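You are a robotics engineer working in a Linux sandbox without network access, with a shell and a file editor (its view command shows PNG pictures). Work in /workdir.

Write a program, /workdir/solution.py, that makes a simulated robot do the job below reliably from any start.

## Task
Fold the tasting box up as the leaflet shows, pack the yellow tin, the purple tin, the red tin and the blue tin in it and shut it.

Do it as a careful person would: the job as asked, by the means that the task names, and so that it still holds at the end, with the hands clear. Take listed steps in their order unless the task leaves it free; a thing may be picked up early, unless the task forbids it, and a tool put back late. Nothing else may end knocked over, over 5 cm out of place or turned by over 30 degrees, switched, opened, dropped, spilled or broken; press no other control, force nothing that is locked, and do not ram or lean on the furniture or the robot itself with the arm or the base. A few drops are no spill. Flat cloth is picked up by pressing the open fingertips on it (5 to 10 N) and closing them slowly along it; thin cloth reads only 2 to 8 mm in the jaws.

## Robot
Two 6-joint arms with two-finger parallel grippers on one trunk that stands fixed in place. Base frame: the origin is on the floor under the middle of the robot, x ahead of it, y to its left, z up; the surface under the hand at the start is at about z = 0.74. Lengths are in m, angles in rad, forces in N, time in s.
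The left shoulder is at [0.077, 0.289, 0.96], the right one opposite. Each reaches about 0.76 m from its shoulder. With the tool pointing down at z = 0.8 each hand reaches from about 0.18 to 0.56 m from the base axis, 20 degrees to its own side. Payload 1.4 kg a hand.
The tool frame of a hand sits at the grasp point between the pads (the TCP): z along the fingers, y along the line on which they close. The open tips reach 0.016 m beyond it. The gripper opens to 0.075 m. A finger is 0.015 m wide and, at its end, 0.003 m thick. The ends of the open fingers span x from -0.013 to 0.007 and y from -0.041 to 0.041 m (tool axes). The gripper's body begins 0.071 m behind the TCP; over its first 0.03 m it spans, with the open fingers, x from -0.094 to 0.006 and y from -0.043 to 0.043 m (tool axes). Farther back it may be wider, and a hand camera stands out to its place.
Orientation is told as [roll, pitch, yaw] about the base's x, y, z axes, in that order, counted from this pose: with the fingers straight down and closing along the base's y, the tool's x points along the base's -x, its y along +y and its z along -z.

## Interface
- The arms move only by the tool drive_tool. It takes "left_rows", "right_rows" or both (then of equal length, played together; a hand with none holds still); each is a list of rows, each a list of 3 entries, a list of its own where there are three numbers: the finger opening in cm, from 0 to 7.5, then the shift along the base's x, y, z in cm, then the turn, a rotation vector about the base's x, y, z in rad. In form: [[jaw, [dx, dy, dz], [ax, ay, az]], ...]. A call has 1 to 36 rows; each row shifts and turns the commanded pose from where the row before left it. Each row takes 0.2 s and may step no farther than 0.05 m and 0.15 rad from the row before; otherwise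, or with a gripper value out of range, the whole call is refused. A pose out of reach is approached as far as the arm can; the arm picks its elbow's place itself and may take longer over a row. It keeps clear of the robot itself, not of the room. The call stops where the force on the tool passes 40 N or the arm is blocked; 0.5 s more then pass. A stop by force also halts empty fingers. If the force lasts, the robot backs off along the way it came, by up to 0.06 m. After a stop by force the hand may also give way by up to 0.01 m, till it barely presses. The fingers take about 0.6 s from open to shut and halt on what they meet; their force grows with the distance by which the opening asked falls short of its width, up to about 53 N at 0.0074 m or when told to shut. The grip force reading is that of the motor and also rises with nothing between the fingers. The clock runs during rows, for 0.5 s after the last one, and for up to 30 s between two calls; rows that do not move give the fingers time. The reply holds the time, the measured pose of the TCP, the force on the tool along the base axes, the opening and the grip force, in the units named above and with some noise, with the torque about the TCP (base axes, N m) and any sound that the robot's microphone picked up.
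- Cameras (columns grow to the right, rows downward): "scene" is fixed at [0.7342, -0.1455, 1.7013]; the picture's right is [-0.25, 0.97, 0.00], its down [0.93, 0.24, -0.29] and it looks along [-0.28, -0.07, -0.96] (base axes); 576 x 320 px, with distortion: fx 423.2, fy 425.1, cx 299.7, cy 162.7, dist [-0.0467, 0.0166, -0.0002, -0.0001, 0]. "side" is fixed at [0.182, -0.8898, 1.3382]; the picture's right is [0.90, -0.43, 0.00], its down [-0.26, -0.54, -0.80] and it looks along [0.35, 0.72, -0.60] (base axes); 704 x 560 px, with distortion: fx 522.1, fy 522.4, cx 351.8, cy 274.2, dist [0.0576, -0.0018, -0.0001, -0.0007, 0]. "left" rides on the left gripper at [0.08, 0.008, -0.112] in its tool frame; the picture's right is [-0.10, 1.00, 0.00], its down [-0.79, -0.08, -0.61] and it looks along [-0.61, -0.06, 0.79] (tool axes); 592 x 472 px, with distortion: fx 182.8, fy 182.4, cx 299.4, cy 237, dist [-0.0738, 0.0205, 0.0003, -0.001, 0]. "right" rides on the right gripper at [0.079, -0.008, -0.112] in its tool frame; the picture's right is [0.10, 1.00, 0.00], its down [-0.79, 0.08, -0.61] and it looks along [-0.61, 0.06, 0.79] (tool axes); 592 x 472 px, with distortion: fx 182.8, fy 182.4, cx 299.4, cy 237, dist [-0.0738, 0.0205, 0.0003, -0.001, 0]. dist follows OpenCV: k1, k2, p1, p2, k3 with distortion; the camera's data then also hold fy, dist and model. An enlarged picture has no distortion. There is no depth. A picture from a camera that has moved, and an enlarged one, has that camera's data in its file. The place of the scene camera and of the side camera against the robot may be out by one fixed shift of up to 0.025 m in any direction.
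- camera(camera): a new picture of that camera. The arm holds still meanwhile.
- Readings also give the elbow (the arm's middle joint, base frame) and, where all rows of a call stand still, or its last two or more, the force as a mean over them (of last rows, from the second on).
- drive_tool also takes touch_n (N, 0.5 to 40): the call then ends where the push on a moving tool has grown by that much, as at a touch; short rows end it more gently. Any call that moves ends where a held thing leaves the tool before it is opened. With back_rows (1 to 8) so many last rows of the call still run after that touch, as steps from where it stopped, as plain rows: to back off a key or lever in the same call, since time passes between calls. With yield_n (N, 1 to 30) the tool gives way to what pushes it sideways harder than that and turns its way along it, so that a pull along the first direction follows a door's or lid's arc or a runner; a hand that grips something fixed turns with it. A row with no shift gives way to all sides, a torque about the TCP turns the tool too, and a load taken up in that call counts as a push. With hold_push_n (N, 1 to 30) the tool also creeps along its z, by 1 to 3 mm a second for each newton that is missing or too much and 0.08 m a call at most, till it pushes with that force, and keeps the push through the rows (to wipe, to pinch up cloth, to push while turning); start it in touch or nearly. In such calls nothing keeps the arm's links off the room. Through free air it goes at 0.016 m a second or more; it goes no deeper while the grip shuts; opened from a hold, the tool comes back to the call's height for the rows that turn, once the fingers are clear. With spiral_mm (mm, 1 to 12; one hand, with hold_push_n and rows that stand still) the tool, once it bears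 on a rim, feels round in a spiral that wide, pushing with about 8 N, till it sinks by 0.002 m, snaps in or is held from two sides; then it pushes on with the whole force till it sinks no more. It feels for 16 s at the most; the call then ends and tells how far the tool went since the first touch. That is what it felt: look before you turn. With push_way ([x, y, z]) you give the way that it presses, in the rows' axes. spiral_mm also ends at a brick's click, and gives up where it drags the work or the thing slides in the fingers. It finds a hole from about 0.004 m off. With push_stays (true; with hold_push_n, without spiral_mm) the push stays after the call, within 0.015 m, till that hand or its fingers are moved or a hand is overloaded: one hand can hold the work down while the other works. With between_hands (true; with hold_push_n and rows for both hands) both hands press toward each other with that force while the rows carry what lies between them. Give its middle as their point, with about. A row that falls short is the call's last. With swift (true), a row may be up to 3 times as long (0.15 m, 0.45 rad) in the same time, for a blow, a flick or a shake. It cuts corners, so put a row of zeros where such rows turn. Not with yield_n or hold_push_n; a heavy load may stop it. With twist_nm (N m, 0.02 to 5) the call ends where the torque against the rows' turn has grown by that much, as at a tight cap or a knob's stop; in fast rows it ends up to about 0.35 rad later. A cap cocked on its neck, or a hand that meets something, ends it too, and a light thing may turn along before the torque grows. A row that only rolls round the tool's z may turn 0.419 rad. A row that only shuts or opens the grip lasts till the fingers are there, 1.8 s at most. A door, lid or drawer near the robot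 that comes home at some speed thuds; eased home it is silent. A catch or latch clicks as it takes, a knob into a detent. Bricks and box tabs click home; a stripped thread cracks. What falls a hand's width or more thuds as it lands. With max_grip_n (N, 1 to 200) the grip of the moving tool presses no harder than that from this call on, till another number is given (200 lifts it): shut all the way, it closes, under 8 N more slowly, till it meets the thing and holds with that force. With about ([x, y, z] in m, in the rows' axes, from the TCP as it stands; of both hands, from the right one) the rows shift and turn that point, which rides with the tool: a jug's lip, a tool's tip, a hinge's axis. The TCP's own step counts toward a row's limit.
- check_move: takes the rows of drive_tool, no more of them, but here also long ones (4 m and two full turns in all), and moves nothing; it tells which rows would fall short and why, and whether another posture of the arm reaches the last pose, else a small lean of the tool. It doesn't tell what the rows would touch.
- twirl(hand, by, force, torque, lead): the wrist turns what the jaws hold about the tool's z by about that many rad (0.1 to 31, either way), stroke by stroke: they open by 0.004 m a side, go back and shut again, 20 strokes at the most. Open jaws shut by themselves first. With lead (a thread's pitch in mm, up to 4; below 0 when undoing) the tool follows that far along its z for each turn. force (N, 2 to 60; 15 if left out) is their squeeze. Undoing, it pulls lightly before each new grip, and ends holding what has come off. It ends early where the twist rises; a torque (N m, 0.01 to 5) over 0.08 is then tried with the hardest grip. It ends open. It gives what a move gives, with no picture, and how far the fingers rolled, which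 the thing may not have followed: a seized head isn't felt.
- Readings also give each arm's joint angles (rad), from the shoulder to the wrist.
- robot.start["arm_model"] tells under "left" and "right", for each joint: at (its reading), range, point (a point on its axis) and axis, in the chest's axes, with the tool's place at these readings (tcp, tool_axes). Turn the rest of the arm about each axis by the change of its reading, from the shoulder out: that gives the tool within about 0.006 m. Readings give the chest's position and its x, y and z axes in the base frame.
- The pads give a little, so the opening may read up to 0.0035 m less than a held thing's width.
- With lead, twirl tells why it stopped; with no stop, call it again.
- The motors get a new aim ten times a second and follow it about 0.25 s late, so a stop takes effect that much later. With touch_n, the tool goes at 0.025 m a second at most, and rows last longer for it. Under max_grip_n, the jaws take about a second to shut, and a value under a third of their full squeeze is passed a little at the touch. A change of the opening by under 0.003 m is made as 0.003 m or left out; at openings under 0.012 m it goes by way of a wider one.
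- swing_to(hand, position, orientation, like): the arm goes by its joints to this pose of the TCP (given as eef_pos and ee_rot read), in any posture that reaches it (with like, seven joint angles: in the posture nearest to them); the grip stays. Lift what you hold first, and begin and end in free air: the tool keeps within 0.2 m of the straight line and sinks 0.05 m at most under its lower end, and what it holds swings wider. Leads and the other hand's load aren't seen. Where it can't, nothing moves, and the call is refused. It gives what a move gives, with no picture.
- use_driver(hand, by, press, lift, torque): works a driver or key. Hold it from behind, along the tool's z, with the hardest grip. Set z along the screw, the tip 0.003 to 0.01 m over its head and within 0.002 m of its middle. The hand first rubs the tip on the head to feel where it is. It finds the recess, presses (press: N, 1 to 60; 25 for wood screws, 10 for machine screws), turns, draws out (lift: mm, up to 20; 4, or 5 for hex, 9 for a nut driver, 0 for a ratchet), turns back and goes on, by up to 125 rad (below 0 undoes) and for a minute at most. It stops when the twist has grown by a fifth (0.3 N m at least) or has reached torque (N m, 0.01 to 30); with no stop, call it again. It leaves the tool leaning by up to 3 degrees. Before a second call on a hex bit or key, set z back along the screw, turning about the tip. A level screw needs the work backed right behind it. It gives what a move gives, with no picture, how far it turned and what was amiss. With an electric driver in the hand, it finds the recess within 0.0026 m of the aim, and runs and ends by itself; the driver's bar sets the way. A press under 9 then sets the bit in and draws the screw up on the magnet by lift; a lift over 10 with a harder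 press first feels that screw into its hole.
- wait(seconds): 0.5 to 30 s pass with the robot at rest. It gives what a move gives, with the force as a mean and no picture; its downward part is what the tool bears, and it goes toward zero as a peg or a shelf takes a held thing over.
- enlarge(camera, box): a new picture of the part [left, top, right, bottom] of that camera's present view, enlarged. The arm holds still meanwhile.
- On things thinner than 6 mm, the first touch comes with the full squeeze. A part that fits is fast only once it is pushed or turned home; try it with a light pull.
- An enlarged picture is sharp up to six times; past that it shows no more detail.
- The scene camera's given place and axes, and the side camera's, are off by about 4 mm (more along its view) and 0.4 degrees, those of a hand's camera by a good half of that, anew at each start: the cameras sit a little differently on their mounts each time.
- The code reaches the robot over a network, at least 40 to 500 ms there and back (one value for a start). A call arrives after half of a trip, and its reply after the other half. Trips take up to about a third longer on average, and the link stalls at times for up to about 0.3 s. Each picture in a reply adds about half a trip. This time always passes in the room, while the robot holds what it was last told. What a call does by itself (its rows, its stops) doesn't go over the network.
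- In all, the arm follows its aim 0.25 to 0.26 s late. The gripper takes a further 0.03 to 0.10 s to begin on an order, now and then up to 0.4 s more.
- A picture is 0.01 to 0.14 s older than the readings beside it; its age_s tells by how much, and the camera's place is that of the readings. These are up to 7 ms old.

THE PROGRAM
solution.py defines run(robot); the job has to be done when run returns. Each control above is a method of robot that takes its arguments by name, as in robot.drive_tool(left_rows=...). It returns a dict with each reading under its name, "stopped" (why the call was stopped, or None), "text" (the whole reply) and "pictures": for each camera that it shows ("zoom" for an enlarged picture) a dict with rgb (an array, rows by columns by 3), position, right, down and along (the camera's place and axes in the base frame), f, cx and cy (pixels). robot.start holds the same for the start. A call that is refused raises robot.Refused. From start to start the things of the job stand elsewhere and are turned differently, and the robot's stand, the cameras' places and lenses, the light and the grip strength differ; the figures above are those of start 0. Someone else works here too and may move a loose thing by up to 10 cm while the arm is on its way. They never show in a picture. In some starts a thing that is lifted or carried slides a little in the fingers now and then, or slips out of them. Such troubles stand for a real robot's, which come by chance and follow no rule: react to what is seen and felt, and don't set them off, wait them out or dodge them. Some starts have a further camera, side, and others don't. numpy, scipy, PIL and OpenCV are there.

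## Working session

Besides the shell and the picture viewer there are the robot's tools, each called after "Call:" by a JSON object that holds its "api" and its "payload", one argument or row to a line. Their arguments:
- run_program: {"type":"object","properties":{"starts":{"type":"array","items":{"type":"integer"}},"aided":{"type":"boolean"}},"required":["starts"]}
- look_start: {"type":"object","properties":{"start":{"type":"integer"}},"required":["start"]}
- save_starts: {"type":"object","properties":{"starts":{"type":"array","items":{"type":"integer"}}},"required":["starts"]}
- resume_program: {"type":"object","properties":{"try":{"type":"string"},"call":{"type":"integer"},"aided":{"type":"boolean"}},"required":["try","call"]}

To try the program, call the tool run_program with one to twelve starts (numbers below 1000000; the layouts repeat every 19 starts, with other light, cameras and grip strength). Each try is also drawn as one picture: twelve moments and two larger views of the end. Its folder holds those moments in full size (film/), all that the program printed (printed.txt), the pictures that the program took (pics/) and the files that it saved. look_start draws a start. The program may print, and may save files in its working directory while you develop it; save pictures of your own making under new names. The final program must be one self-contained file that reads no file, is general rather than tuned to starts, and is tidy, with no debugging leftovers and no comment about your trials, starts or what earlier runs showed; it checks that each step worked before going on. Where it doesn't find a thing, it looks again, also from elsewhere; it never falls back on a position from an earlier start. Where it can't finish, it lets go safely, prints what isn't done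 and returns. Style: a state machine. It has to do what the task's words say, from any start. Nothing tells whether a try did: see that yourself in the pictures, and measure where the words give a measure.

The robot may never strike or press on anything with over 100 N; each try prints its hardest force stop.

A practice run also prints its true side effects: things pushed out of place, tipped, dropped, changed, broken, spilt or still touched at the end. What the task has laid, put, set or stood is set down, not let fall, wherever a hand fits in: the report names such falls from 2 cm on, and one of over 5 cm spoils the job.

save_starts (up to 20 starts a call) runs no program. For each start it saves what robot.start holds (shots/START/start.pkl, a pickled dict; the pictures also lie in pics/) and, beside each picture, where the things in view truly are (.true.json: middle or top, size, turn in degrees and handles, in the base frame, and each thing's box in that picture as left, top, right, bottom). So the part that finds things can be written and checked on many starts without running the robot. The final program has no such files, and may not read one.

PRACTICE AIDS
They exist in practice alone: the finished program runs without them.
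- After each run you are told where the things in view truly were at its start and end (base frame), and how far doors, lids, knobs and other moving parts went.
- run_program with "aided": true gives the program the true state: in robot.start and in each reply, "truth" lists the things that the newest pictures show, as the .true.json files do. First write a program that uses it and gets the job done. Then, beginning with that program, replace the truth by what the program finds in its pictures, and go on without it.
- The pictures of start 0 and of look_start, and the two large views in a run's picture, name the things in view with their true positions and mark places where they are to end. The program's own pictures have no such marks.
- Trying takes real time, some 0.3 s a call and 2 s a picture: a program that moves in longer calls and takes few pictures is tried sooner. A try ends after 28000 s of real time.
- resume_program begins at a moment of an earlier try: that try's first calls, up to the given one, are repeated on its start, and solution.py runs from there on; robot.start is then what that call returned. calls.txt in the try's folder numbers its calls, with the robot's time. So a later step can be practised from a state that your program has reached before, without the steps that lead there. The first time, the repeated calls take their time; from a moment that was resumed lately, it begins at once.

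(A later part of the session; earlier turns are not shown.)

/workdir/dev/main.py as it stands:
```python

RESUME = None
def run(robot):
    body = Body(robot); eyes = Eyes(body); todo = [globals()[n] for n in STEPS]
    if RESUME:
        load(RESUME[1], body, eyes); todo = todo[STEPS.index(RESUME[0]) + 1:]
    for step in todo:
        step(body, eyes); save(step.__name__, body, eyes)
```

```bash
cd /workdir && ls && wc -l src/*.py dev/*.py && cat dev/b.sh && cat src/a_arm.py
```

```text
dev
klog.pkl
log.pkl
pics
runs
shots
solution.py
src
start0
   346 src/a_arm.py
   121 src/b_model.py
    31 src/c_box.py
   377 src/d_see.py
    78 dev/dbg.py
    31 dev/dry.py
    20 dev/e1.py
    28 dev/e2.py
    34 dev/e3.py
    38 dev/e4.py
    37 dev/e5.py
    45 dev/e6.py
    20 dev/e7.py
    32 dev/e8.py
    14 dev/e9.py
    70 dev/f1.py
    25 dev/f2.py
    22 dev/f3.py
    46 dev/f4.py
    29 dev/feas1.py
    19 dev/feas2.py
    19 dev/feas3.py
    13 dev/feas4.py
    12 dev/fitcol.py
    17 dev/fitk.py
   202 dev/g1.py
    40 dev/g2.py
    19 dev/geo.py
   204 dev/h1.py
    82 dev/h2.py
    19 dev/kin0.py
    24 dev/lay.py
   117 dev/lib0.py
    21 dev/looks.py
     8 dev/main.py
    12 dev/mont.py
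    17 dev/ov.py
    10 dev/ov2.py
    28 dev/rect.py
     8 dev/res.py
    20 dev/top.py
    13 dev/v1.py
    15 dev/v2.py
    16 dev/v3.py
    22 dev/v4.py
    12 dev/v5.py
    35 dev/v6.py
    25 dev/v7.py
    40 dev/vlib.py
  2533 total
#!/bin/bash
# b.sh "files" "steps" [RUN STEP]
cd /workdir; dev/mk.sh $1 dev/main.py; echo "STEPS='$2'.split()" >> solution.py
if [ -n "$3" ]; then python3 dev/res.py $3 $4; python3 dev/dry.py; fi
"""Folds the tasting box, packs the four tins in it and shuts it."""
import copy

import cv2
import numpy as np
from scipy.optimize import least_squares
from scipy.spatial.transform import Rotation

X, Y, Z = np.eye(3)
MM = 0.001
DEG = np.pi / 180
TABLE = 0.74
DOWN = np.diag([-1.0, 1.0, -1.0])


class Trouble(Exception):
    """A step did not work."""


def turn(vector):
    return cv2.Rodrigues(np.asarray(vector, float))[0]


def turn_of(matrix):
    return Rotation.from_matrix(matrix).as_rotvec()


def unit(vector):
    return np.asarray(vector, float) / np.linalg.norm(vector)


def heading(angle):
    return np.array([np.cos(angle), np.sin(angle), 0.0])


def wrap(angle):
    return (angle + np.pi) % (2 * np.pi) - np.pi


# ---------------------------------------------------------------- the arms

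JOINT_LOW = np.array([-2.58, -1.53, 0.45, -1.535, -1.535, -2.059])
JOINT_HIGH = np.array([2.58, 2.05, 3.054, 1.535, 1.535, 2.059])
JOINT_STIFFNESS = np.array([80.0, 80.0, 80.0, 10.0, 10.0, 10.0])
JOINT_FLEX = np.array([0.0005, 0.0005, 0.0005, 0.009, 0.009, 0.009])
HAND_WEIGHT, HAND_MIDDLE = np.array([0, 0, -9.0]), np.array([-0.04, 0, -0.11])
UPPER_ARM, FOREARM, FOREARM_RISE, WRIST = 0.264, 0.245, 0.06, 0.074
WRIST_TO_TCP = np.array([0.044, 0.0, 0.1663])
TIP = 0.016
OPEN = 0.075
ROW_TIME = 0.2


class Pose:
    """Place p and axes R of a TCP."""

    def __init__(self, p, R):
        self.p, self.R = np.array(p, float), np.array(R, float)

    @staticmethod
    def of_tip(tip, R):
        return Pose(tip - TIP * R[:, 2], R)

    @property
    def tip(self):
        return self.p + TIP * self.R[:, 2]

    def shifted(self, shift):
        return Pose(self.p + shift, self.R)

    def back(self, length):
        return self.shifted(-length * self.R[:, 2])

    def turned(self, vector, about):
        R = turn(vector)
        return Pose(about + R @ (self.p - about), R @ self.R)

    def toward(self, other, share):
        R = turn(share * turn_of(other.R @ self.R.T)) @ self.R
        return Pose.of_tip(self.tip + share * (other.tip - self.tip), R)

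    def distance(self, other):
        return np.linalg.norm(other.p - self.p), np.linalg.norm(turn_of(other.R @ self.R.T))


def tool_axes(closing, pointing=-Z):
    """Axes of a tool whose fingers point one way and close along another."""
    z = unit(pointing)
    y = unit(closing - z * (closing @ z))
    return np.column_stack([np.cross(y, z), y, z])


def hand_balls(side, jaw):
    """Balls (x, y, z, radius; tool axes) that cover a hand."""
    finger = [(4, 13, 1.3, 3), (-3, 13, 1.3, 3), (3, 3, 2.5, 4), (-13, 3, 2.5, 4), (-5, 3, 2.5, 4), (2, -10, 4, 5),
              (-24, -10, 4, 5), (-11, -10, 4, 5), (0, -25, 7, 7), (-18, -25, 7, 7), (-36, -25, 7, 7), (-3, -42, 11, 10),
              (-27, -42, 11, 10), (-50, -42, 10, 9), (-6, -62, 14, 13), (-32, -62, 14, 13), (-58, -62, 14, 13),
              (-85, -66, 13, 11)]
    balls = [(x, s * (jaw / MM / 2 + y), z, r) for s in (-1, 1) for x, z, y, r in finger]
    balls += [(x, y, -81, 13) for x in (-82, -57, -31, -6) for y in (-34, -17, 0, 17, 34)]
    balls += [(-44, 0, z, 30) for z in (-110, -135, -160, -175)] + [(-82, 0, -100, 16)]
    balls += [(x, 8 * side, -125, 8) for x in (0, 20, 40, 60)] + [(88, 8 * side, -121, 17)]
    return np.array(balls) * MM


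def gap_between(first, second):
    apart = np.linalg.norm(first[:, None, :3] - second[None, :, :3], axis=2)
    return (apart - first[:, None, 3] - second[None, :, 3]).min()


def gap_to_trunk(balls):
    outside = np.maximum(np.maximum(balls[:, :3] - [0.14, 0.42, 0.84], [-0.1, -0.42, 0.78] - balls[:, :3]), 0)
    return (np.linalg.norm(outside, axis=1) - balls[:, 3]).min()


class Kinematics:
    """Geometry and springiness of one arm; side is 1 for the left and -1 for the right."""

    def __init__(self, side):
        self.side = side
        self.root = np.array([0.06, 0.3 * side, 0.96])

    def joints(self, pose):
        """Joint angles that reach a pose, or None."""
        wrist = pose.p - pose.R @ WRIST_TO_TCP - self.root
        swing = np.arctan2(wrist[1], wrist[0])
        axes = turn(-swing * Z) @ pose.R
        lean = np.arcsin(np.clip(axes[1, 2], -1, 1))
        pitch = (np.arctan2(-axes[2, 2], axes[0, 2]) + np.pi / 2) % (2 * np.pi) - np.pi / 2
        x = (turn(pitch * Y) @ turn(lean * Z)).T @ axes[:, 0]
        out = np.hypot(wrist[0], wrist[1]) - 0.02 - WRIST * np.cos(pitch)
        up = wrist[2] + WRIST * np.sin(pitch)
        lower, span = np.hypot(FOREARM, FOREARM_RISE), np.hypot(out, up)
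        at_shoulder = (UPPER_ARM ** 2 + span ** 2 - lower ** 2) / (2 * UPPER_ARM * span)
        at_elbow = (UPPER_ARM ** 2 + lower ** 2 - span ** 2) / (2 * UPPER_ARM * lower)
        if max(abs(at_shoulder), abs(at_elbow)) > 1:
            return None
        shoulder = np.arctan2(out, up) - np.arccos(at_shoulder)
        elbow = np.arccos(-at_elbow) + np.arctan2(FOREARM_RISE, FOREARM)
        return np.array([swing, shoulder, elbow, pitch - shoulder - elbow + np.pi / 2, lean, np.arctan2(x[1], -x[2])])

    def links(self, q):
        """A point on each joint and the axes of the link beyond it."""
        offsets = [self.root, 0.02 * X, UPPER_ARM * Z, np.array([FOREARM, 0, FOREARM_RISE]), WRIST * X, 0 * X]
        turns = [q[0] * Z, q[1] * Y, (q[2] - np.pi / 2) * Y, q[3] * Y, q[4] * Z, q[5] * X]
        p, R, out = np.zeros(3), np.eye(3), []
        for offset, vector in zip(offsets, turns):
            p, R = p + R @ offset, R @ turn(vector)
            out.append((p, R))
        return out

    def pose(self, q):
        p, R = self.links(q)[-1]
        R = np.column_stack([-R[:, 2], R[:, 1], R[:, 0]])
        return Pose(p + R @ WRIST_TO_TCP, R)

    def margin(self, pose):
        """How far (rad) the nearest joint is from its stop at a pose; negative out of reach."""
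        q = self.joints(pose)
        return -1.0 if q is None else min((q - JOINT_LOW).min(), (JOINT_HIGH - q).min())

    def eased(self, pose):
        """The pose, with the hand leaned about its tip toward the shoulder as far as is needed to reach it."""
        axis = unit(np.cross(pose.tip - self.root, Z))
        leaned = (pose.turned(angle * axis, pose.tip) for angle in np.arange(0, 45, 3) * DEG)
        return next((each for each in leaned if self.margin(each) > 0.1), pose)

    def rates(self, q, at):
        """How a point that rides on the hand moves (3 rows) and how the hand turns (3 rows) with each joint."""
        axes = [(p, R[:, axis]) for (p, R), axis in zip(self.links(q), (2, 1, 1, 1, 2, 0))]
        points, ways = np.array(axes).transpose(1, 0, 2)
        return np.vstack([np.cross(ways, at - points).T, ways.T])

    def torques(self, q, pose, force, point):
        return force @ self.rates(q, pose.p + pose.R @ point)[:3]

    def balls(self, pose, jaw):
        """Balls (base frame) that cover the hand and the forearm."""
        hand = hand_balls(self.side, jaw)
        hand[:, :3] = pose.p + hand[:, :3] @ pose.R.T
        q = self.joints(pose)
        if q is None:
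            return hand
        (elbow, A), (bend, B), (wrist, _) = self.links(q)[2:5]
        points = [wrist + B @ (0.06 * Z), wrist + B @ (0.03 * Z), bend + B @ [0.035, 0, 0.04], bend + 0.015 * B[:, 1],
                  bend - 0.015 * B[:, 1], elbow]
        points += [bend + t * (elbow + A @ [0.03, 0, 0.06] - bend) for t in np.linspace(0.15, 1, 6)]
        points += [elbow + t * (self.root - elbow) for t in (0.2, 0.4, 0.6, 0.8)]
        return np.vstack([hand, np.c_[points, np.full(len(points), 0.036)]])


class Arm(Kinematics):
    """One arm: moves are queued with to(), by(), swing() and stay(), and played by go().

    Its poses are true ones: offset holds by how much the joints stand off their readings.
    """

    def __init__(self, body, name, side):
        super().__init__(side)
        self.body, self.name = body, name
        self.rows, self.offset = [], np.zeros(6)
        self.jaw = min(OPEN, self.gap)
        self.give_up()

    @property
    def read(self):
        reading = self.body.reading
        tilt = Rotation.from_euler("xyz", reading[self.name + "_ee_rot"]).as_matrix()
        return Pose(reading[self.name + "_eef_pos"], tilt @ DOWN)

    @property
    def now(self):
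        pose = self.read
        q = self.joints(pose)
        if q is None:
            return pose
        load = self.torques(q, pose, HAND_WEIGHT, HAND_MIDDLE) - self.torques(q, pose, self.push, self.point)
        return self.pose(q + self.offset + JOINT_FLEX * load)

    @property
    def gap(self):
        return self.body.reading[self.name + "_finger_gap"]

    @property
    def grip(self):
        return self.body.reading[self.name + "_grip_force"]

    @property
    def force(self):
        return np.array(self.body.reading[self.name + "_wrist_force"])

    def give_up(self):
        """After a stop the robot aims at where it is."""
        self.push, self.point = np.zeros(3), TIP * Z
        self.aim, self.command = self.now, self.read

    def correct(self, offset):
        q = self.joints(self.aim)
        if q is not None:
            self.aim = self.pose(q + offset - self.offset)
        self.offset = offset

    def loaded(self, aim, push, point):
        """What to command so that the soft arm stands at aim and pushes as asked at a point of the tool."""
        q = self.joints(aim)
        if q is None:
            raise Trouble("the %s arm cannot reach there" % self.name)
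        load = self.torques(q, aim, push, point)
        sag = JOINT_FLEX * (self.torques(q, aim, HAND_WEIGHT, HAND_MIDDLE) - load)
        return self.pose(np.clip(q - self.offset - sag + load / JOINT_STIFFNESS, JOINT_LOW - [0, 0, 0.15, 0, 0, 0], JOINT_HIGH))

    def queue(self, aim, jaw, push, point):
        command = self.loaded(aim, push, point)
        shift, vector = command.p - self.command.p, turn_of(command.R @ self.command.R.T)
        parts = int(max(np.linalg.norm(shift) / 0.048, np.linalg.norm(vector) / 0.145)) + 1
        self.rows += [[float(np.clip(jaw, 0, OPEN) * 100), (shift * 100 / parts).tolist(), (vector / parts).tolist()]] * parts
        self.aim, self.command, self.jaw, self.push, self.point = aim, command, jaw, push, point

    def to(self, aim=None, jaw=None, speed=0.12, spin=0.6, push=None, point=None, rows=1):
        """Goes straight to aim, while the push (N, at a point of the tool) changes evenly to the one given."""
        start, old_push, old_point = self.aim, self.push, self.point
        aim = start if aim is None else aim
        jaw = self.jaw if jaw is None else jaw
        push = old_push if push is None else push + np.zeros(3)
        point = old_point if point is None else point
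        length, angle = start.distance(aim)
        time = max(length / speed, angle / spin, np.linalg.norm(push - old_push) / 30)
        count = max(rows, int(np.ceil(time / ROW_TIME - 1e-6)))
        for t in np.arange(1, count + 1) / count:
            self.queue(start.toward(aim, t), jaw, old_push + t * (push - old_push), old_point + t * (point - old_point))
        return self

    def by(self, shift, **how):
        return self.to(self.aim.shifted(shift), **how)

    def rise(self, height, **how):
        return self.to(self.eased(self.aim.shifted(height * Z)), **how)

    def stay(self, seconds, jaw=None):
        return self.to(jaw=jaw, rows=int(round(seconds / ROW_TIME)))

    def insist(self, way, most):
        """Pushes harder along a way, up to most (N), by as much as the tool lags along it; gives that lag."""
        lag = (self.aim.tip - self.now.tip) @ way
        rates = way @ self.rates(self.joints(self.aim), self.aim.tip)[:3]
        more = np.clip(lag / np.sum(rates ** 2 * (1 / JOINT_STIFFNESS + JOINT_FLEX)), -self.push @ way, most - self.push @ way)
        self.to(push=self.push + more * way, rows=2)
        return lag

    def shortfall(self, most):
        """The further push (N, this much at most) that would take the soft arm's tip to where it aims."""
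        rates = self.rates(self.joints(self.aim), self.aim.tip)[:3]
        more = np.linalg.solve(rates * (1 / JOINT_STIFFNESS + JOINT_FLEX) @ rates.T, self.aim.tip - self.now.tip)
        return more * min(1, most / (np.linalg.norm(more) + 1e-9))

    def room(self, poses, jaw=0.0):
        """How freely the arm takes these poses: below 0 not at all, from 1 on with ease."""
        other = self.body.other(self)
        others, least = other.balls(other.aim, other.jaw), np.inf
        for pose in poses:
            balls = self.balls(pose, jaw)
            least = min(least, (self.margin(pose) - 0.02) / 0.2, (gap_to_trunk(balls) - 0.026) / 0.02, (gap_between(balls, others) - 0.012) / 0.02)
        return least

    def joint_path(self, start, aim):
        first, last = self.joints(start), self.joints(aim)
        if first is None or last is None:
            raise Trouble("the %s arm cannot reach there" % self.name)
        count = int(np.abs(last - first).max() / 0.1) + 1
        return [self.pose(first + t * (last - first)) for t in np.arange(1, count + 1) / count]

    def swing(self, aim, jaw=None):
        """Goes to aim by the joints."""
        for pose in self.joint_path(self.aim, aim):
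            self.queue(pose, self.jaw if jaw is None else jaw, np.zeros(3), self.point)
        return self

    def go(self, **options):
        return self.body.go(**options)


class Body:
    """The robot with its two arms and its newest reading."""

    def __init__(self, robot):
        self.robot, self.reading = robot, robot.start
        self.left, self.right = self.arms = Arm(self, "left", 1), Arm(self, "right", -1)

    def other(self, arm):
        return self.left if arm is self.right else self.right

    def go(self, **options):
        """Plays the queued rows of both arms; tells whether all of them were played."""
        moving = [arm for arm in self.arms if arm.rows]
        count = max([len(arm.rows) for arm in moving], default=0)
        tracks = {}
        for arm in moving:
            tracks[arm.name + "_rows"] = arm.rows + [[arm.rows[-1][0], [0, 0, 0], [0, 0, 0]]] * (count - len(arm.rows))
            arm.rows = []
        for first in range(0, count, 36):
            self.reading = self.robot.drive_tool(**{key: rows[first:first + 36] for key, rows in tracks.items()}, **options)
            if self.reading["stopped"] or "out of reach" in self.reading["text"]:
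                for arm in moving:
                    arm.give_up()
                return False
        return True
```

```bash
cd /workdir && cat src/b_model.py src/c_box.py
```

```text
# ---------------------------------------------------------------- the box

CARD = 3 * MM


def mirrored(half):
    return half + [(u, -v) for u, v in reversed(half)]


def blank_panels():
    """name: (parent, a point of its crease, the way it points when flat, outline), in mm on the flat blank."""
    panels = {
        "base": (None, (0, 0), (1, 0), mirrored([(81.5, 81.5), (-81.5, 81.5)])),
        "front wall": ("base", (81.5, 0), (1, 0), mirrored([(131.5, 83), (81.5, 83)])),
        "wall top": ("front wall", (131.5, 0), (1, 0), mirrored([(138.5, 78.5), (131.5, 78.5)])),
        "inner wall": ("wall top", (138.5, 0), (1, 0), mirrored([(186.5, 75.7), (138.5, 78.5)])),
        "back wall": ("base", (-81.5, 0), (-1, 0), mirrored([(-81.5, 81.5), (-131.5, 81.5)])),
        "lid": ("back wall", (-131.5, 0), (-1, 0), mirrored([(-131.5, 77.5), (-284.5, 77.5)])),
        "tuck": ("lid", (-284.5, 0), (-1, 0), mirrored([(-284.5, 72), (-327.3, 61)])),
    }
    for hand, s in (("right ", 1), ("left ", -1)):
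        for name, parent, (u, v), (du, dv), outline in [
            ("side", "base", (0, 81.5), (0, 1), [(78.2, 81.5), (78.2, 131.5), (-78.3, 131.5), (-78.3, 81.5)]),
            ("front ear", hand + "side", (78.2, 106), (1, 0), [(138, 84.3), (138, 119), (118.5, 129.3), (78.2, 129.3), (78.2, 84.3)]),
            ("back ear", hand + "side", (-78.3, 106), (-1, 0),
             [(-78.3, 84.3), (-78.3, 129.5), (-115, 129.5), (-135.5, 119.5), (-135.5, 84.3)]),
            ("wing", "lid", (-222, 77.5), (0, 1),
             [(-138, 77.5), (-140.7, 86.3), (-147, 95.5), (-157, 104.6), (-170, 112.8), (-184, 119), (-262.5, 119), (-278, 77.5)]),
            ("tab", "inner wall", (186.5, 44), (1, 0), [(189.3, 26.7), (189.3, 61.7), (186.5, 61.7), (186.5, 26.7)]),
        ]:
            panels[hand + name] = (parent, (u, s * v), (du, s * dv), [(a, s * b) for a, b in outline[::s]])
    return panels


class Panel:
    """A convex piece of the blank, with points along its rim."""

    def __init__(self, name, parent, crease, out, outline):
        self.name, self.parent = name, parent
        self.crease, self.out = np.array([*crease, 1.5]) * MM, np.array([*out, 0.0])
        self.corners = np.c_[outline, np.full(len(outline), 1.5)] * MM
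        edges = np.roll(self.corners, -1, axis=0) - self.corners
        lengths = np.linalg.norm(edges, axis=1)
        self.normals = np.cross(edges / lengths[:, None], Z)
        self.limits = np.sum(self.normals * self.corners, axis=1)
        counts = (lengths / (5 * MM)).astype(int)
        self.rim = np.vstack([c + np.outer((np.arange(n) + 0.5) / max(n, 1), e) for c, e, n in zip(self.corners, edges, counts)])
        self.rim_normals = np.repeat(self.normals, counts, axis=0)


PANELS = [Panel(name, *data) for name, data in blank_panels().items()]
PANEL = {panel.name: panel for panel in PANELS}
NAMES = list(PANEL)


def carried_by(name):
    """A panel and all that hangs on it."""
    names = [name]
    for panel in PANELS:
        if panel.parent in names:
            names.append(panel.name)
    return names


CARRIES = np.array([[other in carried_by(name) and name != "base" for other in NAMES] for name in NAMES])


class Box:
    """Where the box lies and how it is folded; u points to its front wall, v to its right side."""

    def __init__(self, x, y, yaw, folds=None):
        self.centre, self.yaw = np.array([x, y, TABLE]), yaw
        self.u, self.v = heading(yaw), heading(yaw + np.pi / 2)
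        self.folds = {panel.name: 0.0 for panel in PANELS} | (folds or {})

    def at(self, u, v, z=0.0):
        """The point with these box coordinates (mm)."""
        return self.centre + (u * self.u + v * self.v + z * Z) * MM

    def place(self, x, y, yaw):
        return Box(x, y, yaw, self.folds)

    def folded(self, folds):
        return Box(*self.centre[:2], self.yaw, self.folds | folds)

    def frames(self):
        """For each panel (R, t) that takes points of the flat blank to the base frame."""
        frames = {None: (np.column_stack([self.u, self.v, Z]), self.centre)}
        for panel in PANELS:
            R, t = frames[panel.parent]
            fold = turn(self.folds[panel.name] * np.cross(panel.out, Z))
            frames[panel.name] = (R @ fold, t + R @ (panel.crease - fold @ panel.crease))
        return frames

    def point(self, name, u, v, z=1.5):
        """Where a point of a panel (mm on the flat blank) is now."""
        R, t = self.frames()[name]
        return R @ np.array([u, v, z]) * MM + t

    def hit(self, eye, points):
        """How far along the way from eye to each of the points (1 is at the point) the card is met first."""
        first, frames = np.full(len(points), np.inf), self.frames()
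        for panel in PANELS:
            R, t = frames[panel.name]
            start, ways = (eye - t) @ R, (points - eye) @ R
            share = (1.5 * MM - start[2]) / np.where(np.abs(ways[:, 2]) < 1e-9, 1e-9, ways[:, 2])
            inside = ((start + share[:, None] * ways) @ panel.normals.T < panel.limits + 0.8 * MM).all(axis=1)
            first = np.where(inside & (share > 0), np.minimum(first, share), first)
        return first

    def gap(self, balls, names=NAMES):
        """The least distance between these balls and the named panels."""
        frames, least = self.frames(), np.inf
        for name in names:
            R, t = frames[name]
            local = (balls[:, :3] - t) @ R
            beside = np.maximum((local @ PANEL[name].normals.T - PANEL[name].limits).max(axis=1), 0)
            least = min(least, (np.hypot(beside, local[:, 2] - CARD / 2) - CARD / 2 - balls[:, 3]).min())
        return least


class Crease:
    """A crease that lies on the table, as a hand straddles it: one finger inside it, the other beyond its flap."""

    def __init__(self, place, out, length, flip):
        self.place, self.out, self.length, self.flip = place, out, length, flip
        self.axis = np.cross(out, Z)

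    def pose(self, inside, height, roll, gap):
        """The inner fingertip stands inside the crease by inside; roll lifts the outer finger."""
        R = turn(roll * self.axis) @ tool_axes(self.flip * self.out)
        return Pose.of_tip(self.place - inside * self.out + height * Z + R[:, 1] * self.flip * gap / 2, R)

    def read(self, pose, gap):
        tip = pose.tip - pose.R[:, 1] * self.flip * gap / 2 - self.place
        return -tip @ self.out, tip[2], np.arcsin(pose.R[2, 1] * self.flip)

    def finger(self, gap, share=1.0):
        """The inner fingertip in tool axes, or a point that share of the way from the middle to it."""
        return np.array([0, -self.flip * share * gap / 2, TIP])

    def hold(self, depth, gap, roll):
        """The pose with the flap's edge this deep on the outer pad and the inner fingertip on its face, and its angle."""
        span = np.hypot(gap, depth)
        angle = roll + np.arctan2(depth, gap) + np.arcsin(min(1, CARD / span))
        up = self.length - np.sqrt(max(0, span ** 2 - CARD ** 2))
        if up < 0:
            return self.pose(-up, CARD, roll, gap), angle
        inside, height = CARD / 2 * np.sin(angle) - up * np.cos(angle), CARD / 2 * (1 + np.cos(angle)) + up * np.sin(angle)
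        return self.pose(inside, max(CARD, height), roll, gap), angle
```

```bash
cd /workdir && cat src/d_see.py
```

```text
# ---------------------------------------------------------------- seeing

def sample(image, pixels):
    pixels = np.asarray(pixels, np.float32)
    flat = pixels.reshape(len(pixels), -1, 2)
    values = cv2.remap(image, flat[..., 0], flat[..., 1], cv2.INTER_LINEAR, borderMode=cv2.BORDER_REPLICATE)
    return values.reshape(pixels.shape[:-1] + image.shape[2:])


class View:
    """A picture with its camera."""

    def __init__(self, picture):
        self.rgb = cv2.GaussianBlur(picture["rgb"].astype(np.float32), (0, 0), 0.7)
        self.eye = np.array(picture["position"], float)
        axes = np.column_stack([picture["right"], picture["down"], picture["along"]])
        self.axes = Rotation.from_matrix(axes).as_matrix()
        self.focal = np.array([picture["f"], picture.get("fy", picture["f"])])
        self.middle = np.array([picture["cx"], picture["cy"]])
        self.lens = np.array(picture.get("dist", np.zeros(5)), float)
        self.size = np.array(self.rgb.shape[1::-1])
        self.blocked = np.zeros(self.rgb.shape[:2], np.uint8)
        self.light = np.log(self.rgb.mean(axis=2) + 8)
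        self.balance(1.0)

    def balance(self, grey):
        """grey is the table's ratio of red to blue; what is redder than that is warm."""
        red, blue = self.rgb[..., 0], self.rgb[..., 2] * grey
        self.warm = red - blue
        self.warmth = self.warm / (red + blue + 16)

    def card(self):
        """How much like card each pixel is, from 0 to 1."""
        return np.clip((self.warmth - 0.11) / 0.07, 0, 1) * np.clip((0.36 - self.warmth) / 0.07, 0, 1)

    def project(self, points, eye=None, axes=None):
        local = (points - (self.eye if eye is None else eye)) @ (self.axes if axes is None else axes)
        flat = local[..., :2] / np.maximum(local[..., 2:], 0.25 * np.linalg.norm(local, axis=-1, keepdims=True))
        x, y = flat[..., 0], flat[..., 1]
        k1, k2, p1, p2 = self.lens[:4]
        r2 = x * x + y * y
        scale = 1 + k1 * r2 + k2 * r2 * r2
        bent = np.stack([x * scale + 2 * p1 * x * y + p2 * (r2 + 2 * x * x), y * scale + p1 * (r2 + 2 * y * y) + 2 * p2 * x * y], -1)
        return bent * self.focal + self.middle

    def block(self, balls, spare=2.0):
        """Marks the pixels that these balls hide."""
        for ball in balls:
            local = (ball[:3] - self.eye) @ self.axes
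            far = np.linalg.norm(local)
            if far < ball[3] + 0.02 or local[2] < 0.1 * far:
                continue
            a = unit(np.cross(ball[:3] - self.eye, self.axes[:, 0] + 0.37 * self.axes[:, 1]))
            b = unit(np.cross(ball[:3] - self.eye, a))
            angles = np.arange(12) * np.pi / 6
            ring = ball[:3] + (ball[3] + spare * MM) * (np.outer(np.cos(angles), a) + np.outer(np.sin(angles), b))
            cv2.fillConvexPoly(self.blocked, np.round(self.project(ring)).astype(np.int32), 1)

    def block_trunk(self):
        """Marks the pixels that the beam in front of the robot hides."""
        for y in np.arange(-0.42, 0.41, 0.04):
            for x in (0.02, 0.08):
                corners = np.array([(x + a, y + b, z) for a in (0, 0.062) for b in (0, 0.04) for z in (0.78, 0.842)])
                if (((corners - self.eye) @ self.axes[:, 2]) > 0.02).all():
                    cv2.fillConvexPoly(self.blocked, cv2.convexHull(np.round(self.project(corners)).astype(np.int32)), 1)

    def shows(self, pixels, border=4):
        inside = ((pixels > border) & (pixels < self.size - 1 - border)).all(axis=-1)
        return inside & (sample(self.blocked, pixels) == 0)


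class Rims:
    """The points of the card's rims that a view should show, and the way out of the card at each."""

    def __init__(self, view, box, names):
        frames, parts = box.frames(), []
        for index, panel in enumerate(PANELS):
            if panel.name in names:
                R, t = frames[panel.name]
                look = (view.eye - t) @ R - panel.rim
                face = -np.sign(np.sum(look * panel.rim_normals, axis=1)) * np.sign(look[:, 2])
                flat = panel.rim + np.outer(face * CARD / 2, Z)
                points = flat @ R.T + t
                beyond = np.cross(np.cross(Z, panel.rim_normals), look)
                beyond *= np.sign(np.sum(beyond * (panel.rim_normals + np.outer(face, Z)), axis=1))[:, None]
                beyond = beyond / np.linalg.norm(beyond, axis=1, keepdims=True) @ R.T
                parts.append((np.full(len(flat), index), points, np.cross(Z, panel.rim_normals) @ R.T, beyond,
                              np.abs(look[:, 2])))
        panel, points, along, beyond, over = (np.concatenate(part) for part in zip(*parts))
        pixels = view.project(points)
        tangent = view.project(points + MM * along) - pixels
        scale = np.linalg.norm(tangent, axis=1)
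        normal = tangent[:, ::-1] * [1, -1] / (scale[:, None] + 1e-9)
        normal *= np.sign(np.sum(normal * (view.project(points + MM * beyond) - pixels), axis=1))[:, None]
        far = np.linalg.norm(points - view.eye, axis=1)
        probe = np.maximum(2.5 * MM, 2 * far / view.focal[0])[:, None]
        own, behind = np.split(box.hit(view.eye, np.vstack([points, points + probe * beyond])), 2)
        keep = view.shows(pixels) & (own > 1 - 6 * MM / far) & (behind > 1 + np.maximum(9 * MM / far, 6 * MM / (over + 1e-6)))
        self.panel, self.points, self.pixels, self.normal = panel[keep], points[keep], pixels[keep], normal[keep]
        self.outline = np.isinf(behind[keep])
        self.weight = np.minimum(1.0, scale[keep] * 5 / 3)

    def slopes(self, view, box):
        """How far (pixels) each point moves across its rim with the camera's place and turn, the box's, and each fold."""
        pull = np.column_stack([np.sum((view.project(self.points + 1e-5 * way) - self.pixels) * self.normal, axis=1) / 1e-5
                                for way in np.eye(3)])
        columns = [-pull, -np.cross(self.points - view.eye, pull), pull[:, :2], np.cross(self.points - box.centre, pull)[:, 2:]]
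        frames = box.frames()
        for index, panel in enumerate(PANELS):
            R, t = frames[panel.name]
            swing = np.cross(self.points - R @ panel.crease - t, pull) @ R @ np.cross(panel.out, Z)
            columns.append((swing * CARRIES[index, self.panel])[:, None])
        return np.hstack(columns)

    def contrast(self, view, reach):
        """How much like a rim (about 1 for a clear one) the picture is at each step of a pixel across each point."""
        steps = np.arange(-reach - 1, reach + 2)
        across = self.pixels[:, None] + steps[:, None] * self.normal[:, None]
        pixels = across[:, :, None] + np.array([-1.5, 0, 1.5])[:, None] * (self.normal[:, ::-1] * [1, -1])[:, None, None]
        warm, light = sample(view.warm, pixels).mean(axis=2), sample(view.light, pixels).mean(axis=2)
        cooler = (warm[:, :-2] - warm[:, 2:]) / (0.25 * np.exp(light[:, :-2]))
        shade = (light[:, 2:] - light[:, :-2]) / 0.12
        shade = np.maximum(shade, -0.5 * shade)
        shown = view.shows(across[:, 1:-1])
        on_grey = self.outline & ((warm / np.exp(light))[:, -2:].min(axis=1) < 0.2)
        return np.where(on_grey[:, None], cooler, np.where(self.outline[:, None], np.maximum(cooler, 0.5 * shade), shade)) * shown

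    def search(self, view, reach):
        """The offset (pixels) of the rim found across each point, and how far to trust it."""
        contrast = self.contrast(view, reach + 1)
        left, mid, right = contrast[:, :-2], contrast[:, 1:-1], contrast[:, 2:]
        steps = np.arange(-reach, reach + 1)
        merit = np.minimum(mid, 0.8) * (mid >= left) * (mid >= right) * (np.minimum(left, right) != 0) * np.exp(-0.5 * (steps / reach) ** 2)
        row, best = np.arange(len(merit)), merit.argmax(axis=1)
        left, mid, right = left[row, best], mid[row, best], right[row, best]
        offset = steps[best] + np.clip(0.5 * (right - left) / np.maximum(2 * mid - left - right, 1e-6), -0.5, 0.5)
        trust = np.clip((mid - 0.15) / 0.35, 0, 1) * (merit[row, best] > 0) * np.where(self.outline, 1.0, 0.4)
        return offset, trust * self.weight


def fit_box(view, box, prior, names, reaches):
    """Moves the camera, the box and its folds until the rims of the named panels lie on those in the picture.

    prior is the covariance of the camera's place and turn, the box's place and yaw, and the folds. Gives the box, the
    change, its covariance, and how much of the outline was found and should have been.
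    """
    spread, start, view = np.linalg.cholesky(prior), box, copy.copy(view)
    eye, axes, x = view.eye, view.axes, np.zeros(len(prior))
    for reach in reaches:
        rims = Rims(view, box, names)
        if rims.outline.sum() < 15:
            return start, np.zeros(len(prior)), prior, 0.0, 1.0
        offset, trust = rims.search(view, reach)
        slope, step = rims.slopes(view, box) @ spread, np.zeros(len(x))
        for width in (reach, reach / 2, reach / 3, reach / 4, reach / 4):
            weight = trust / (1 + ((offset - slope @ step) / max(width, 0.8)) ** 2) ** 2 / (0.7 + 0.25 * reach) ** 2
            system = slope.T @ (slope * weight[:, None]) + np.eye(len(x))
            step = np.linalg.solve(system, slope.T @ (weight * offset) - x)
        x = x + step
        change = spread @ x
        view.eye, view.axes = eye + change[:3], turn(change[3:6]) @ axes
        box = Box(*(start.centre[:2] + change[6:8]), start.yaw + change[8],
                  {panel.name: start.folds[panel.name] + d for panel, d in zip(PANELS, change[9:])})
    found = (np.abs(offset - slope @ step) < 1.3) & (trust > 0.1)
    DEBUG[:] = (rims, offset, trust, found, view)
    weight = rims.weight * rims.outline
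    return box, change, spread @ np.linalg.solve(system, spread.T), weight @ found, weight.sum()


DEBUG = []


def scan_fold(view, box, name, angles, names):
    """For each angle of a crease, how well the rims of the named panels are borne out by the picture."""
    scores = []
    for angle in angles:
        rims = Rims(view, box.folded({name: angle}), names)
        contrast = rims.contrast(view, 2) * [0.6, 0.9, 1, 0.9, 0.6] if len(rims.panel) else np.zeros((0, 1))
        scores.append(rims.weight @ (np.clip(contrast.max(axis=1), 0, 1) - np.where(rims.outline, 0.45, 0.3)))
    return np.array(scores)


def search_box(view, box, shifts, yaws):
    """The place among these shifts and turns of the box where it covers most card and has least card around it."""
    frames = box.frames()
    inside = np.vstack([(0.8 * p.rim[::4] + 0.2 * p.corners.mean(axis=0)) @ frames[p.name][0].T + frames[p.name][1] for p in PANELS])
    grid = np.stack(np.meshgrid(np.arange(-380, 240, 18.0), np.arange(-190, 191, 18.0), [0.0]), -1).reshape(-1, 3)
    ground = box.centre + grid @ frames[None][0].T * MM
    covered = np.isfinite(box.hit(view.eye, ground))
    apart = np.linalg.norm(ground[:, None] - ground[covered], axis=2).min(axis=1)
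    around = ground[(apart > 10 * MM) & (apart < 38 * MM)]
    points = np.vstack([inside, around]) - box.centre
    signs = np.r_[np.full(len(inside), 1 / len(inside)), np.full(len(around), -1 / len(around))]
    card = cv2.GaussianBlur(np.where(view.blocked > 0, 0, view.card() - 0.5).astype(np.float32), (0, 0), 2)
    card[[0, -1]] = card[:, [0, -1]] = 0
    best = (-np.inf, box)
    for yaw in yaws:
        scores = sample(card, view.project(points @ turn(yaw * Z).T + box.centre + shifts[:, None])) @ signs
        if scores.max() > best[0]:
            best = (scores.max(), box.place(*(box.centre + shifts[scores.argmax()])[:2], box.yaw + yaw))
    return best[1]


def square_grid(half, step):
    steps = np.arange(-half, half + step / 2, step)
    return np.stack(np.meshgrid(steps, steps, [0.0]), -1).reshape(-1, 3)


FINGER_OUTLINE = np.array([(-43, 0, -40), (-20.5, 0, -5), (-5, 0, 14.3), (6.5, 0, 14.3), (6.5, 2.66, 14.3), (8, 6.55, -14.4),
                           (8, 19.3, -45)]) * MM


def camera_slip(view, pose, gap):
    """How far (tool axes) a hand's camera sits from its given place, by the outline of the fingers in its picture."""
    edges, counts = np.diff(FINGER_OUTLINE, axis=0), [8, 7, 4, 2, 8, 10]
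    half = np.vstack([a + np.outer((np.arange(n) + 0.5) / n, e) for a, e, n in zip(FINGER_OUTLINE, edges, counts)]) + gap / 2 * Y
    ways = np.repeat(edges, counts, axis=0) / 20
    points = pose.p + np.vstack([half, half * [1, -1, 1]]) @ pose.R.T
    ways = np.vstack([ways, ways * [-1, 1, -1]]) @ pose.R.T
    slip, rows = np.zeros(3), np.arange(len(points))
    for reach in (9, 6, 3, 2):
        pixels = view.project(points - slip)
        normal = (view.project(points - slip + ways) - pixels)[:, ::-1] * [1, -1]
        normal *= np.sign(normal[0] @ (view.project(pose.p) - pixels[0])) / np.linalg.norm(normal, axis=1, keepdims=True)
        steps = np.arange(-reach - 2, reach + 3)
        profile = sample(view.rgb.mean(axis=2), pixels[:, None] + steps[:, None] * normal[:, None])
        rise = profile[:, 2:] - profile[:, :-2]
        best = rise[:, 1:-1].argmax(axis=1) + 1
        left, mid, right = rise[rows, best - 1], rise[rows, best], rise[rows, best + 1]
        found = pixels + (steps[best + 1] + np.clip(0.5 * (right - left) / np.maximum(2 * mid - left - right, 1e-6), -0.5, 0.5))[:, None] * normal
        trust = np.clip((mid - 5) / 10, 0, 1)
        slip = least_squares(lambda s: np.r_[2 * trust * np.sum((view.project(points - s) - found) * normal, axis=1), s / 0.004],
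                             slip, loss="cauchy", x_scale=MM).x
    return slip @ pose.R


class Belief:
    """Where the box is, how it is folded and how far the arms and the scene camera are off, with the covariance."""

    BOX, FOLDS, SCENE = slice(0, 3), slice(3, 3 + len(PANELS)), slice(20, 26)
    LASTING, PASSING = {"left": slice(26, 32), "right": slice(32, 38)}, {"left": slice(38, 44), "right": slice(44, 50)}
    PASSING_SPREAD = np.array([0.15, 0.2, 0.25, 0.45, 0.45, 0.3]) * DEG

    def __init__(self):
        lasting = np.array([0.5, 0.7, 0.9, 1.8, 1.8, 2.5]) * DEG
        self.box, self.errors, self.found, self.share = Box(0.38, -0.1, 90 * DEG), np.zeros(50), 0.0, 0.0
        self.spread = np.diag(np.r_[np.ones(3), [0.1 * DEG] * len(PANELS), [0.013] * 3, [0.3 * DEG] * 3, lasting, lasting,
                                    np.tile(self.PASSING_SPREAD, 2)] ** 2)

    def offset(self, arm):
        return self.errors[self.LASTING[arm.name]] + self.errors[self.PASSING[arm.name]]

    def forget(self, part, spread):
        self.spread[part, :] = self.spread[:, part] = 0
        self.spread[part, part] = np.diag(np.square(spread))

    def moved(self, shift=0.003, yaw=1 * DEG, to=None):
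        """The box may have moved by about this much, from where it was or from the place given."""
        self.box = self.box if to is None else self.box.place(*to)
        self.spread[self.BOX, self.BOX] += np.diag(np.square([shift, shift, yaw]))

    def expect(self, name, angle, doubt):
        """A crease should now stand at about this angle (degrees)."""
        index = 3 + NAMES.index(name)
        self.box = self.box.folded({name: angle * DEG})
        self.forget(slice(index, index + 1), [doubt * DEG])

    def doubt(self, name):
        index = 3 + NAMES.index(name)
        return np.sqrt(self.spread[index, index])

    def placed(self, view):
        """The view with its camera where it is believed to be."""
        view = copy.copy(view)
        if view.arm:
            hand = view.arm.pose(view.joints + self.offset(view.arm))
            view.eye, view.axes = hand.p + hand.R @ view.mount[0], hand.R @ view.mount[1]
        else:
            view.eye, view.axes = view.mount[0] + self.errors[20:23], turn(self.errors[23:26]) @ view.mount[1]
        return view

    def fit(self, view, names, reaches):
        """Learns from the rims of the named panels in a view."""
        view, link = self.placed(view), np.zeros((26, len(self.errors)))
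        link[6:, :20] = np.eye(20)
        if view.arm:
            link[:6, self.LASTING[view.arm.name]] = link[:6, self.PASSING[view.arm.name]] = view.arm.rates(view.joints, view.eye)
        else:
            link[:6, self.SCENE] = np.eye(6)
        prior = link @ self.spread @ link.T + np.diag(np.r_[[0.2 * MM] * 3, [0.1 * DEG] * 3, [1e-5] * 20] ** 2)
        self.box, change, spread, self.found, due = fit_box(view, self.box, prior, names, reaches)
        gain = np.linalg.solve(prior, link @ self.spread).T
        self.errors += gain @ change
        self.spread -= gain @ (prior - spread) @ gain.T
        self.spread = (self.spread + self.spread.T) / 2
        self.share = self.found / due

    def after(self, view):
        """The belief after a view: first the panels whose folds are known are fitted, then the others are sought."""
        unknown = [name for name in NAMES if self.doubt(name) > 6 * DEG]
        known = [name for name in NAMES if not any(name in carried_by(each) for each in unknown)]
        first = copy.deepcopy(self)
        first.fit(view, known, (14, 9, 5, 3, 2))
        if not unknown:
            return first
        placed = first.placed(view)
        for name in unknown:
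            loose = {each for other in unknown[unknown.index(name) + 1:] for each in carried_by(other)}
            steps = np.arange(-50 if "ear" in name else 0, 136, 2.5) * DEG - self.box.folds[name]
            scores = scan_fold(placed, first.box, name, self.box.folds[name] + steps, set(carried_by(name)) - loose)
            scores -= np.log(1 + (steps / self.doubt(name)) ** 2)
            best = scores.argmax()
            likely = np.exp(0.7 * (scores - scores[best]))
            doubt = np.sqrt(np.average((steps - steps[best]) ** 2, weights=likely))
            first.box = first.box.folded({name: self.box.folds[name] + steps[best]})
            first.expect(name, first.box.folds[name] / DEG, max(4, doubt / DEG))
        first.moved(0.001, 0.3 * DEG)
        first.fit(view, NAMES, (4, 3, 2))
        return first


class Eyes:
    """Takes pictures and keeps the belief."""

    def __init__(self, body):
        self.body, self.belief, self.mounts, self.greys = body, Belief(), {}, {}

    @property
    def box(self):
        return self.belief.box

    def picture(self, camera):
        return self.body.robot.camera(camera=camera)["pictures"][camera]

    def view(self, arm=None):
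        """A new picture of a hand's camera or the scene camera, with the arms masked."""
        name = arm.name if arm else "scene"
        view = View(self.picture(name))
        view.arm, view.mount = arm, (view.eye, view.axes)
        if arm:
            read = arm.read
            if name not in self.mounts:
                self.mounts[name] = ((view.eye - read.p) @ read.R + camera_slip(view, read, arm.gap), read.R.T @ view.axes)
            view.mount, view.joints = self.mounts[name], arm.joints(arm.now) - arm.offset
            self.belief.spread[Belief.PASSING[name], Belief.PASSING[name]] += np.diag(Belief.PASSING_SPREAD ** 2)
        view = self.belief.placed(view)
        for other in self.body.arms:
            view.block(other.balls(other.now, other.gap), 2 if other is arm else 10)
        view.block_trunk()
        pixels = view.project(square_grid(0.3, 0.01) * [0.55, 1, 0] + [0.42, -0.05, TABLE])
        colours = sample(view.rgb, pixels)[view.shows(pixels)] + 1
        if len(colours) > 800 or name not in self.greys:
            self.greys[name] = np.percentile(colours[:, 0] / colours[:, 2], 15) if len(colours) else 1.15
        view.balance(self.greys[name])
        return view

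    def look(self, arm=None, far=0.12, turned=30 * DEG):
        """Looks at the box, and seeks it that far around if it is not where it should be; tells whether it was found."""
        view = self.view(arm)
        self.belief.moved(0.002, 0.6 * DEG)
        best = self.belief.after(view)
        if best.share < 0.8:
            place = search_box(view, self.box, square_grid(far, far / 15), np.linspace(-turned, turned, 17))
            if np.linalg.norm(place.centre - best.box.centre) > 0.008 or abs(place.yaw - best.box.yaw) > 4 * DEG:
                other = copy.deepcopy(self.belief)
                other.box = place
                other.forget(Belief.BOX, [0.02, 0.02, 6 * DEG])
                best = max(best, other.after(view), key=lambda belief: belief.found * belief.share)
        self.share = best.share
        if best.share > 0.5:
            self.belief = best
            for each in self.body.arms:
                each.correct(best.offset(each))
        self.seen = self.belief.placed(view)
        return best.share > 0.5
```

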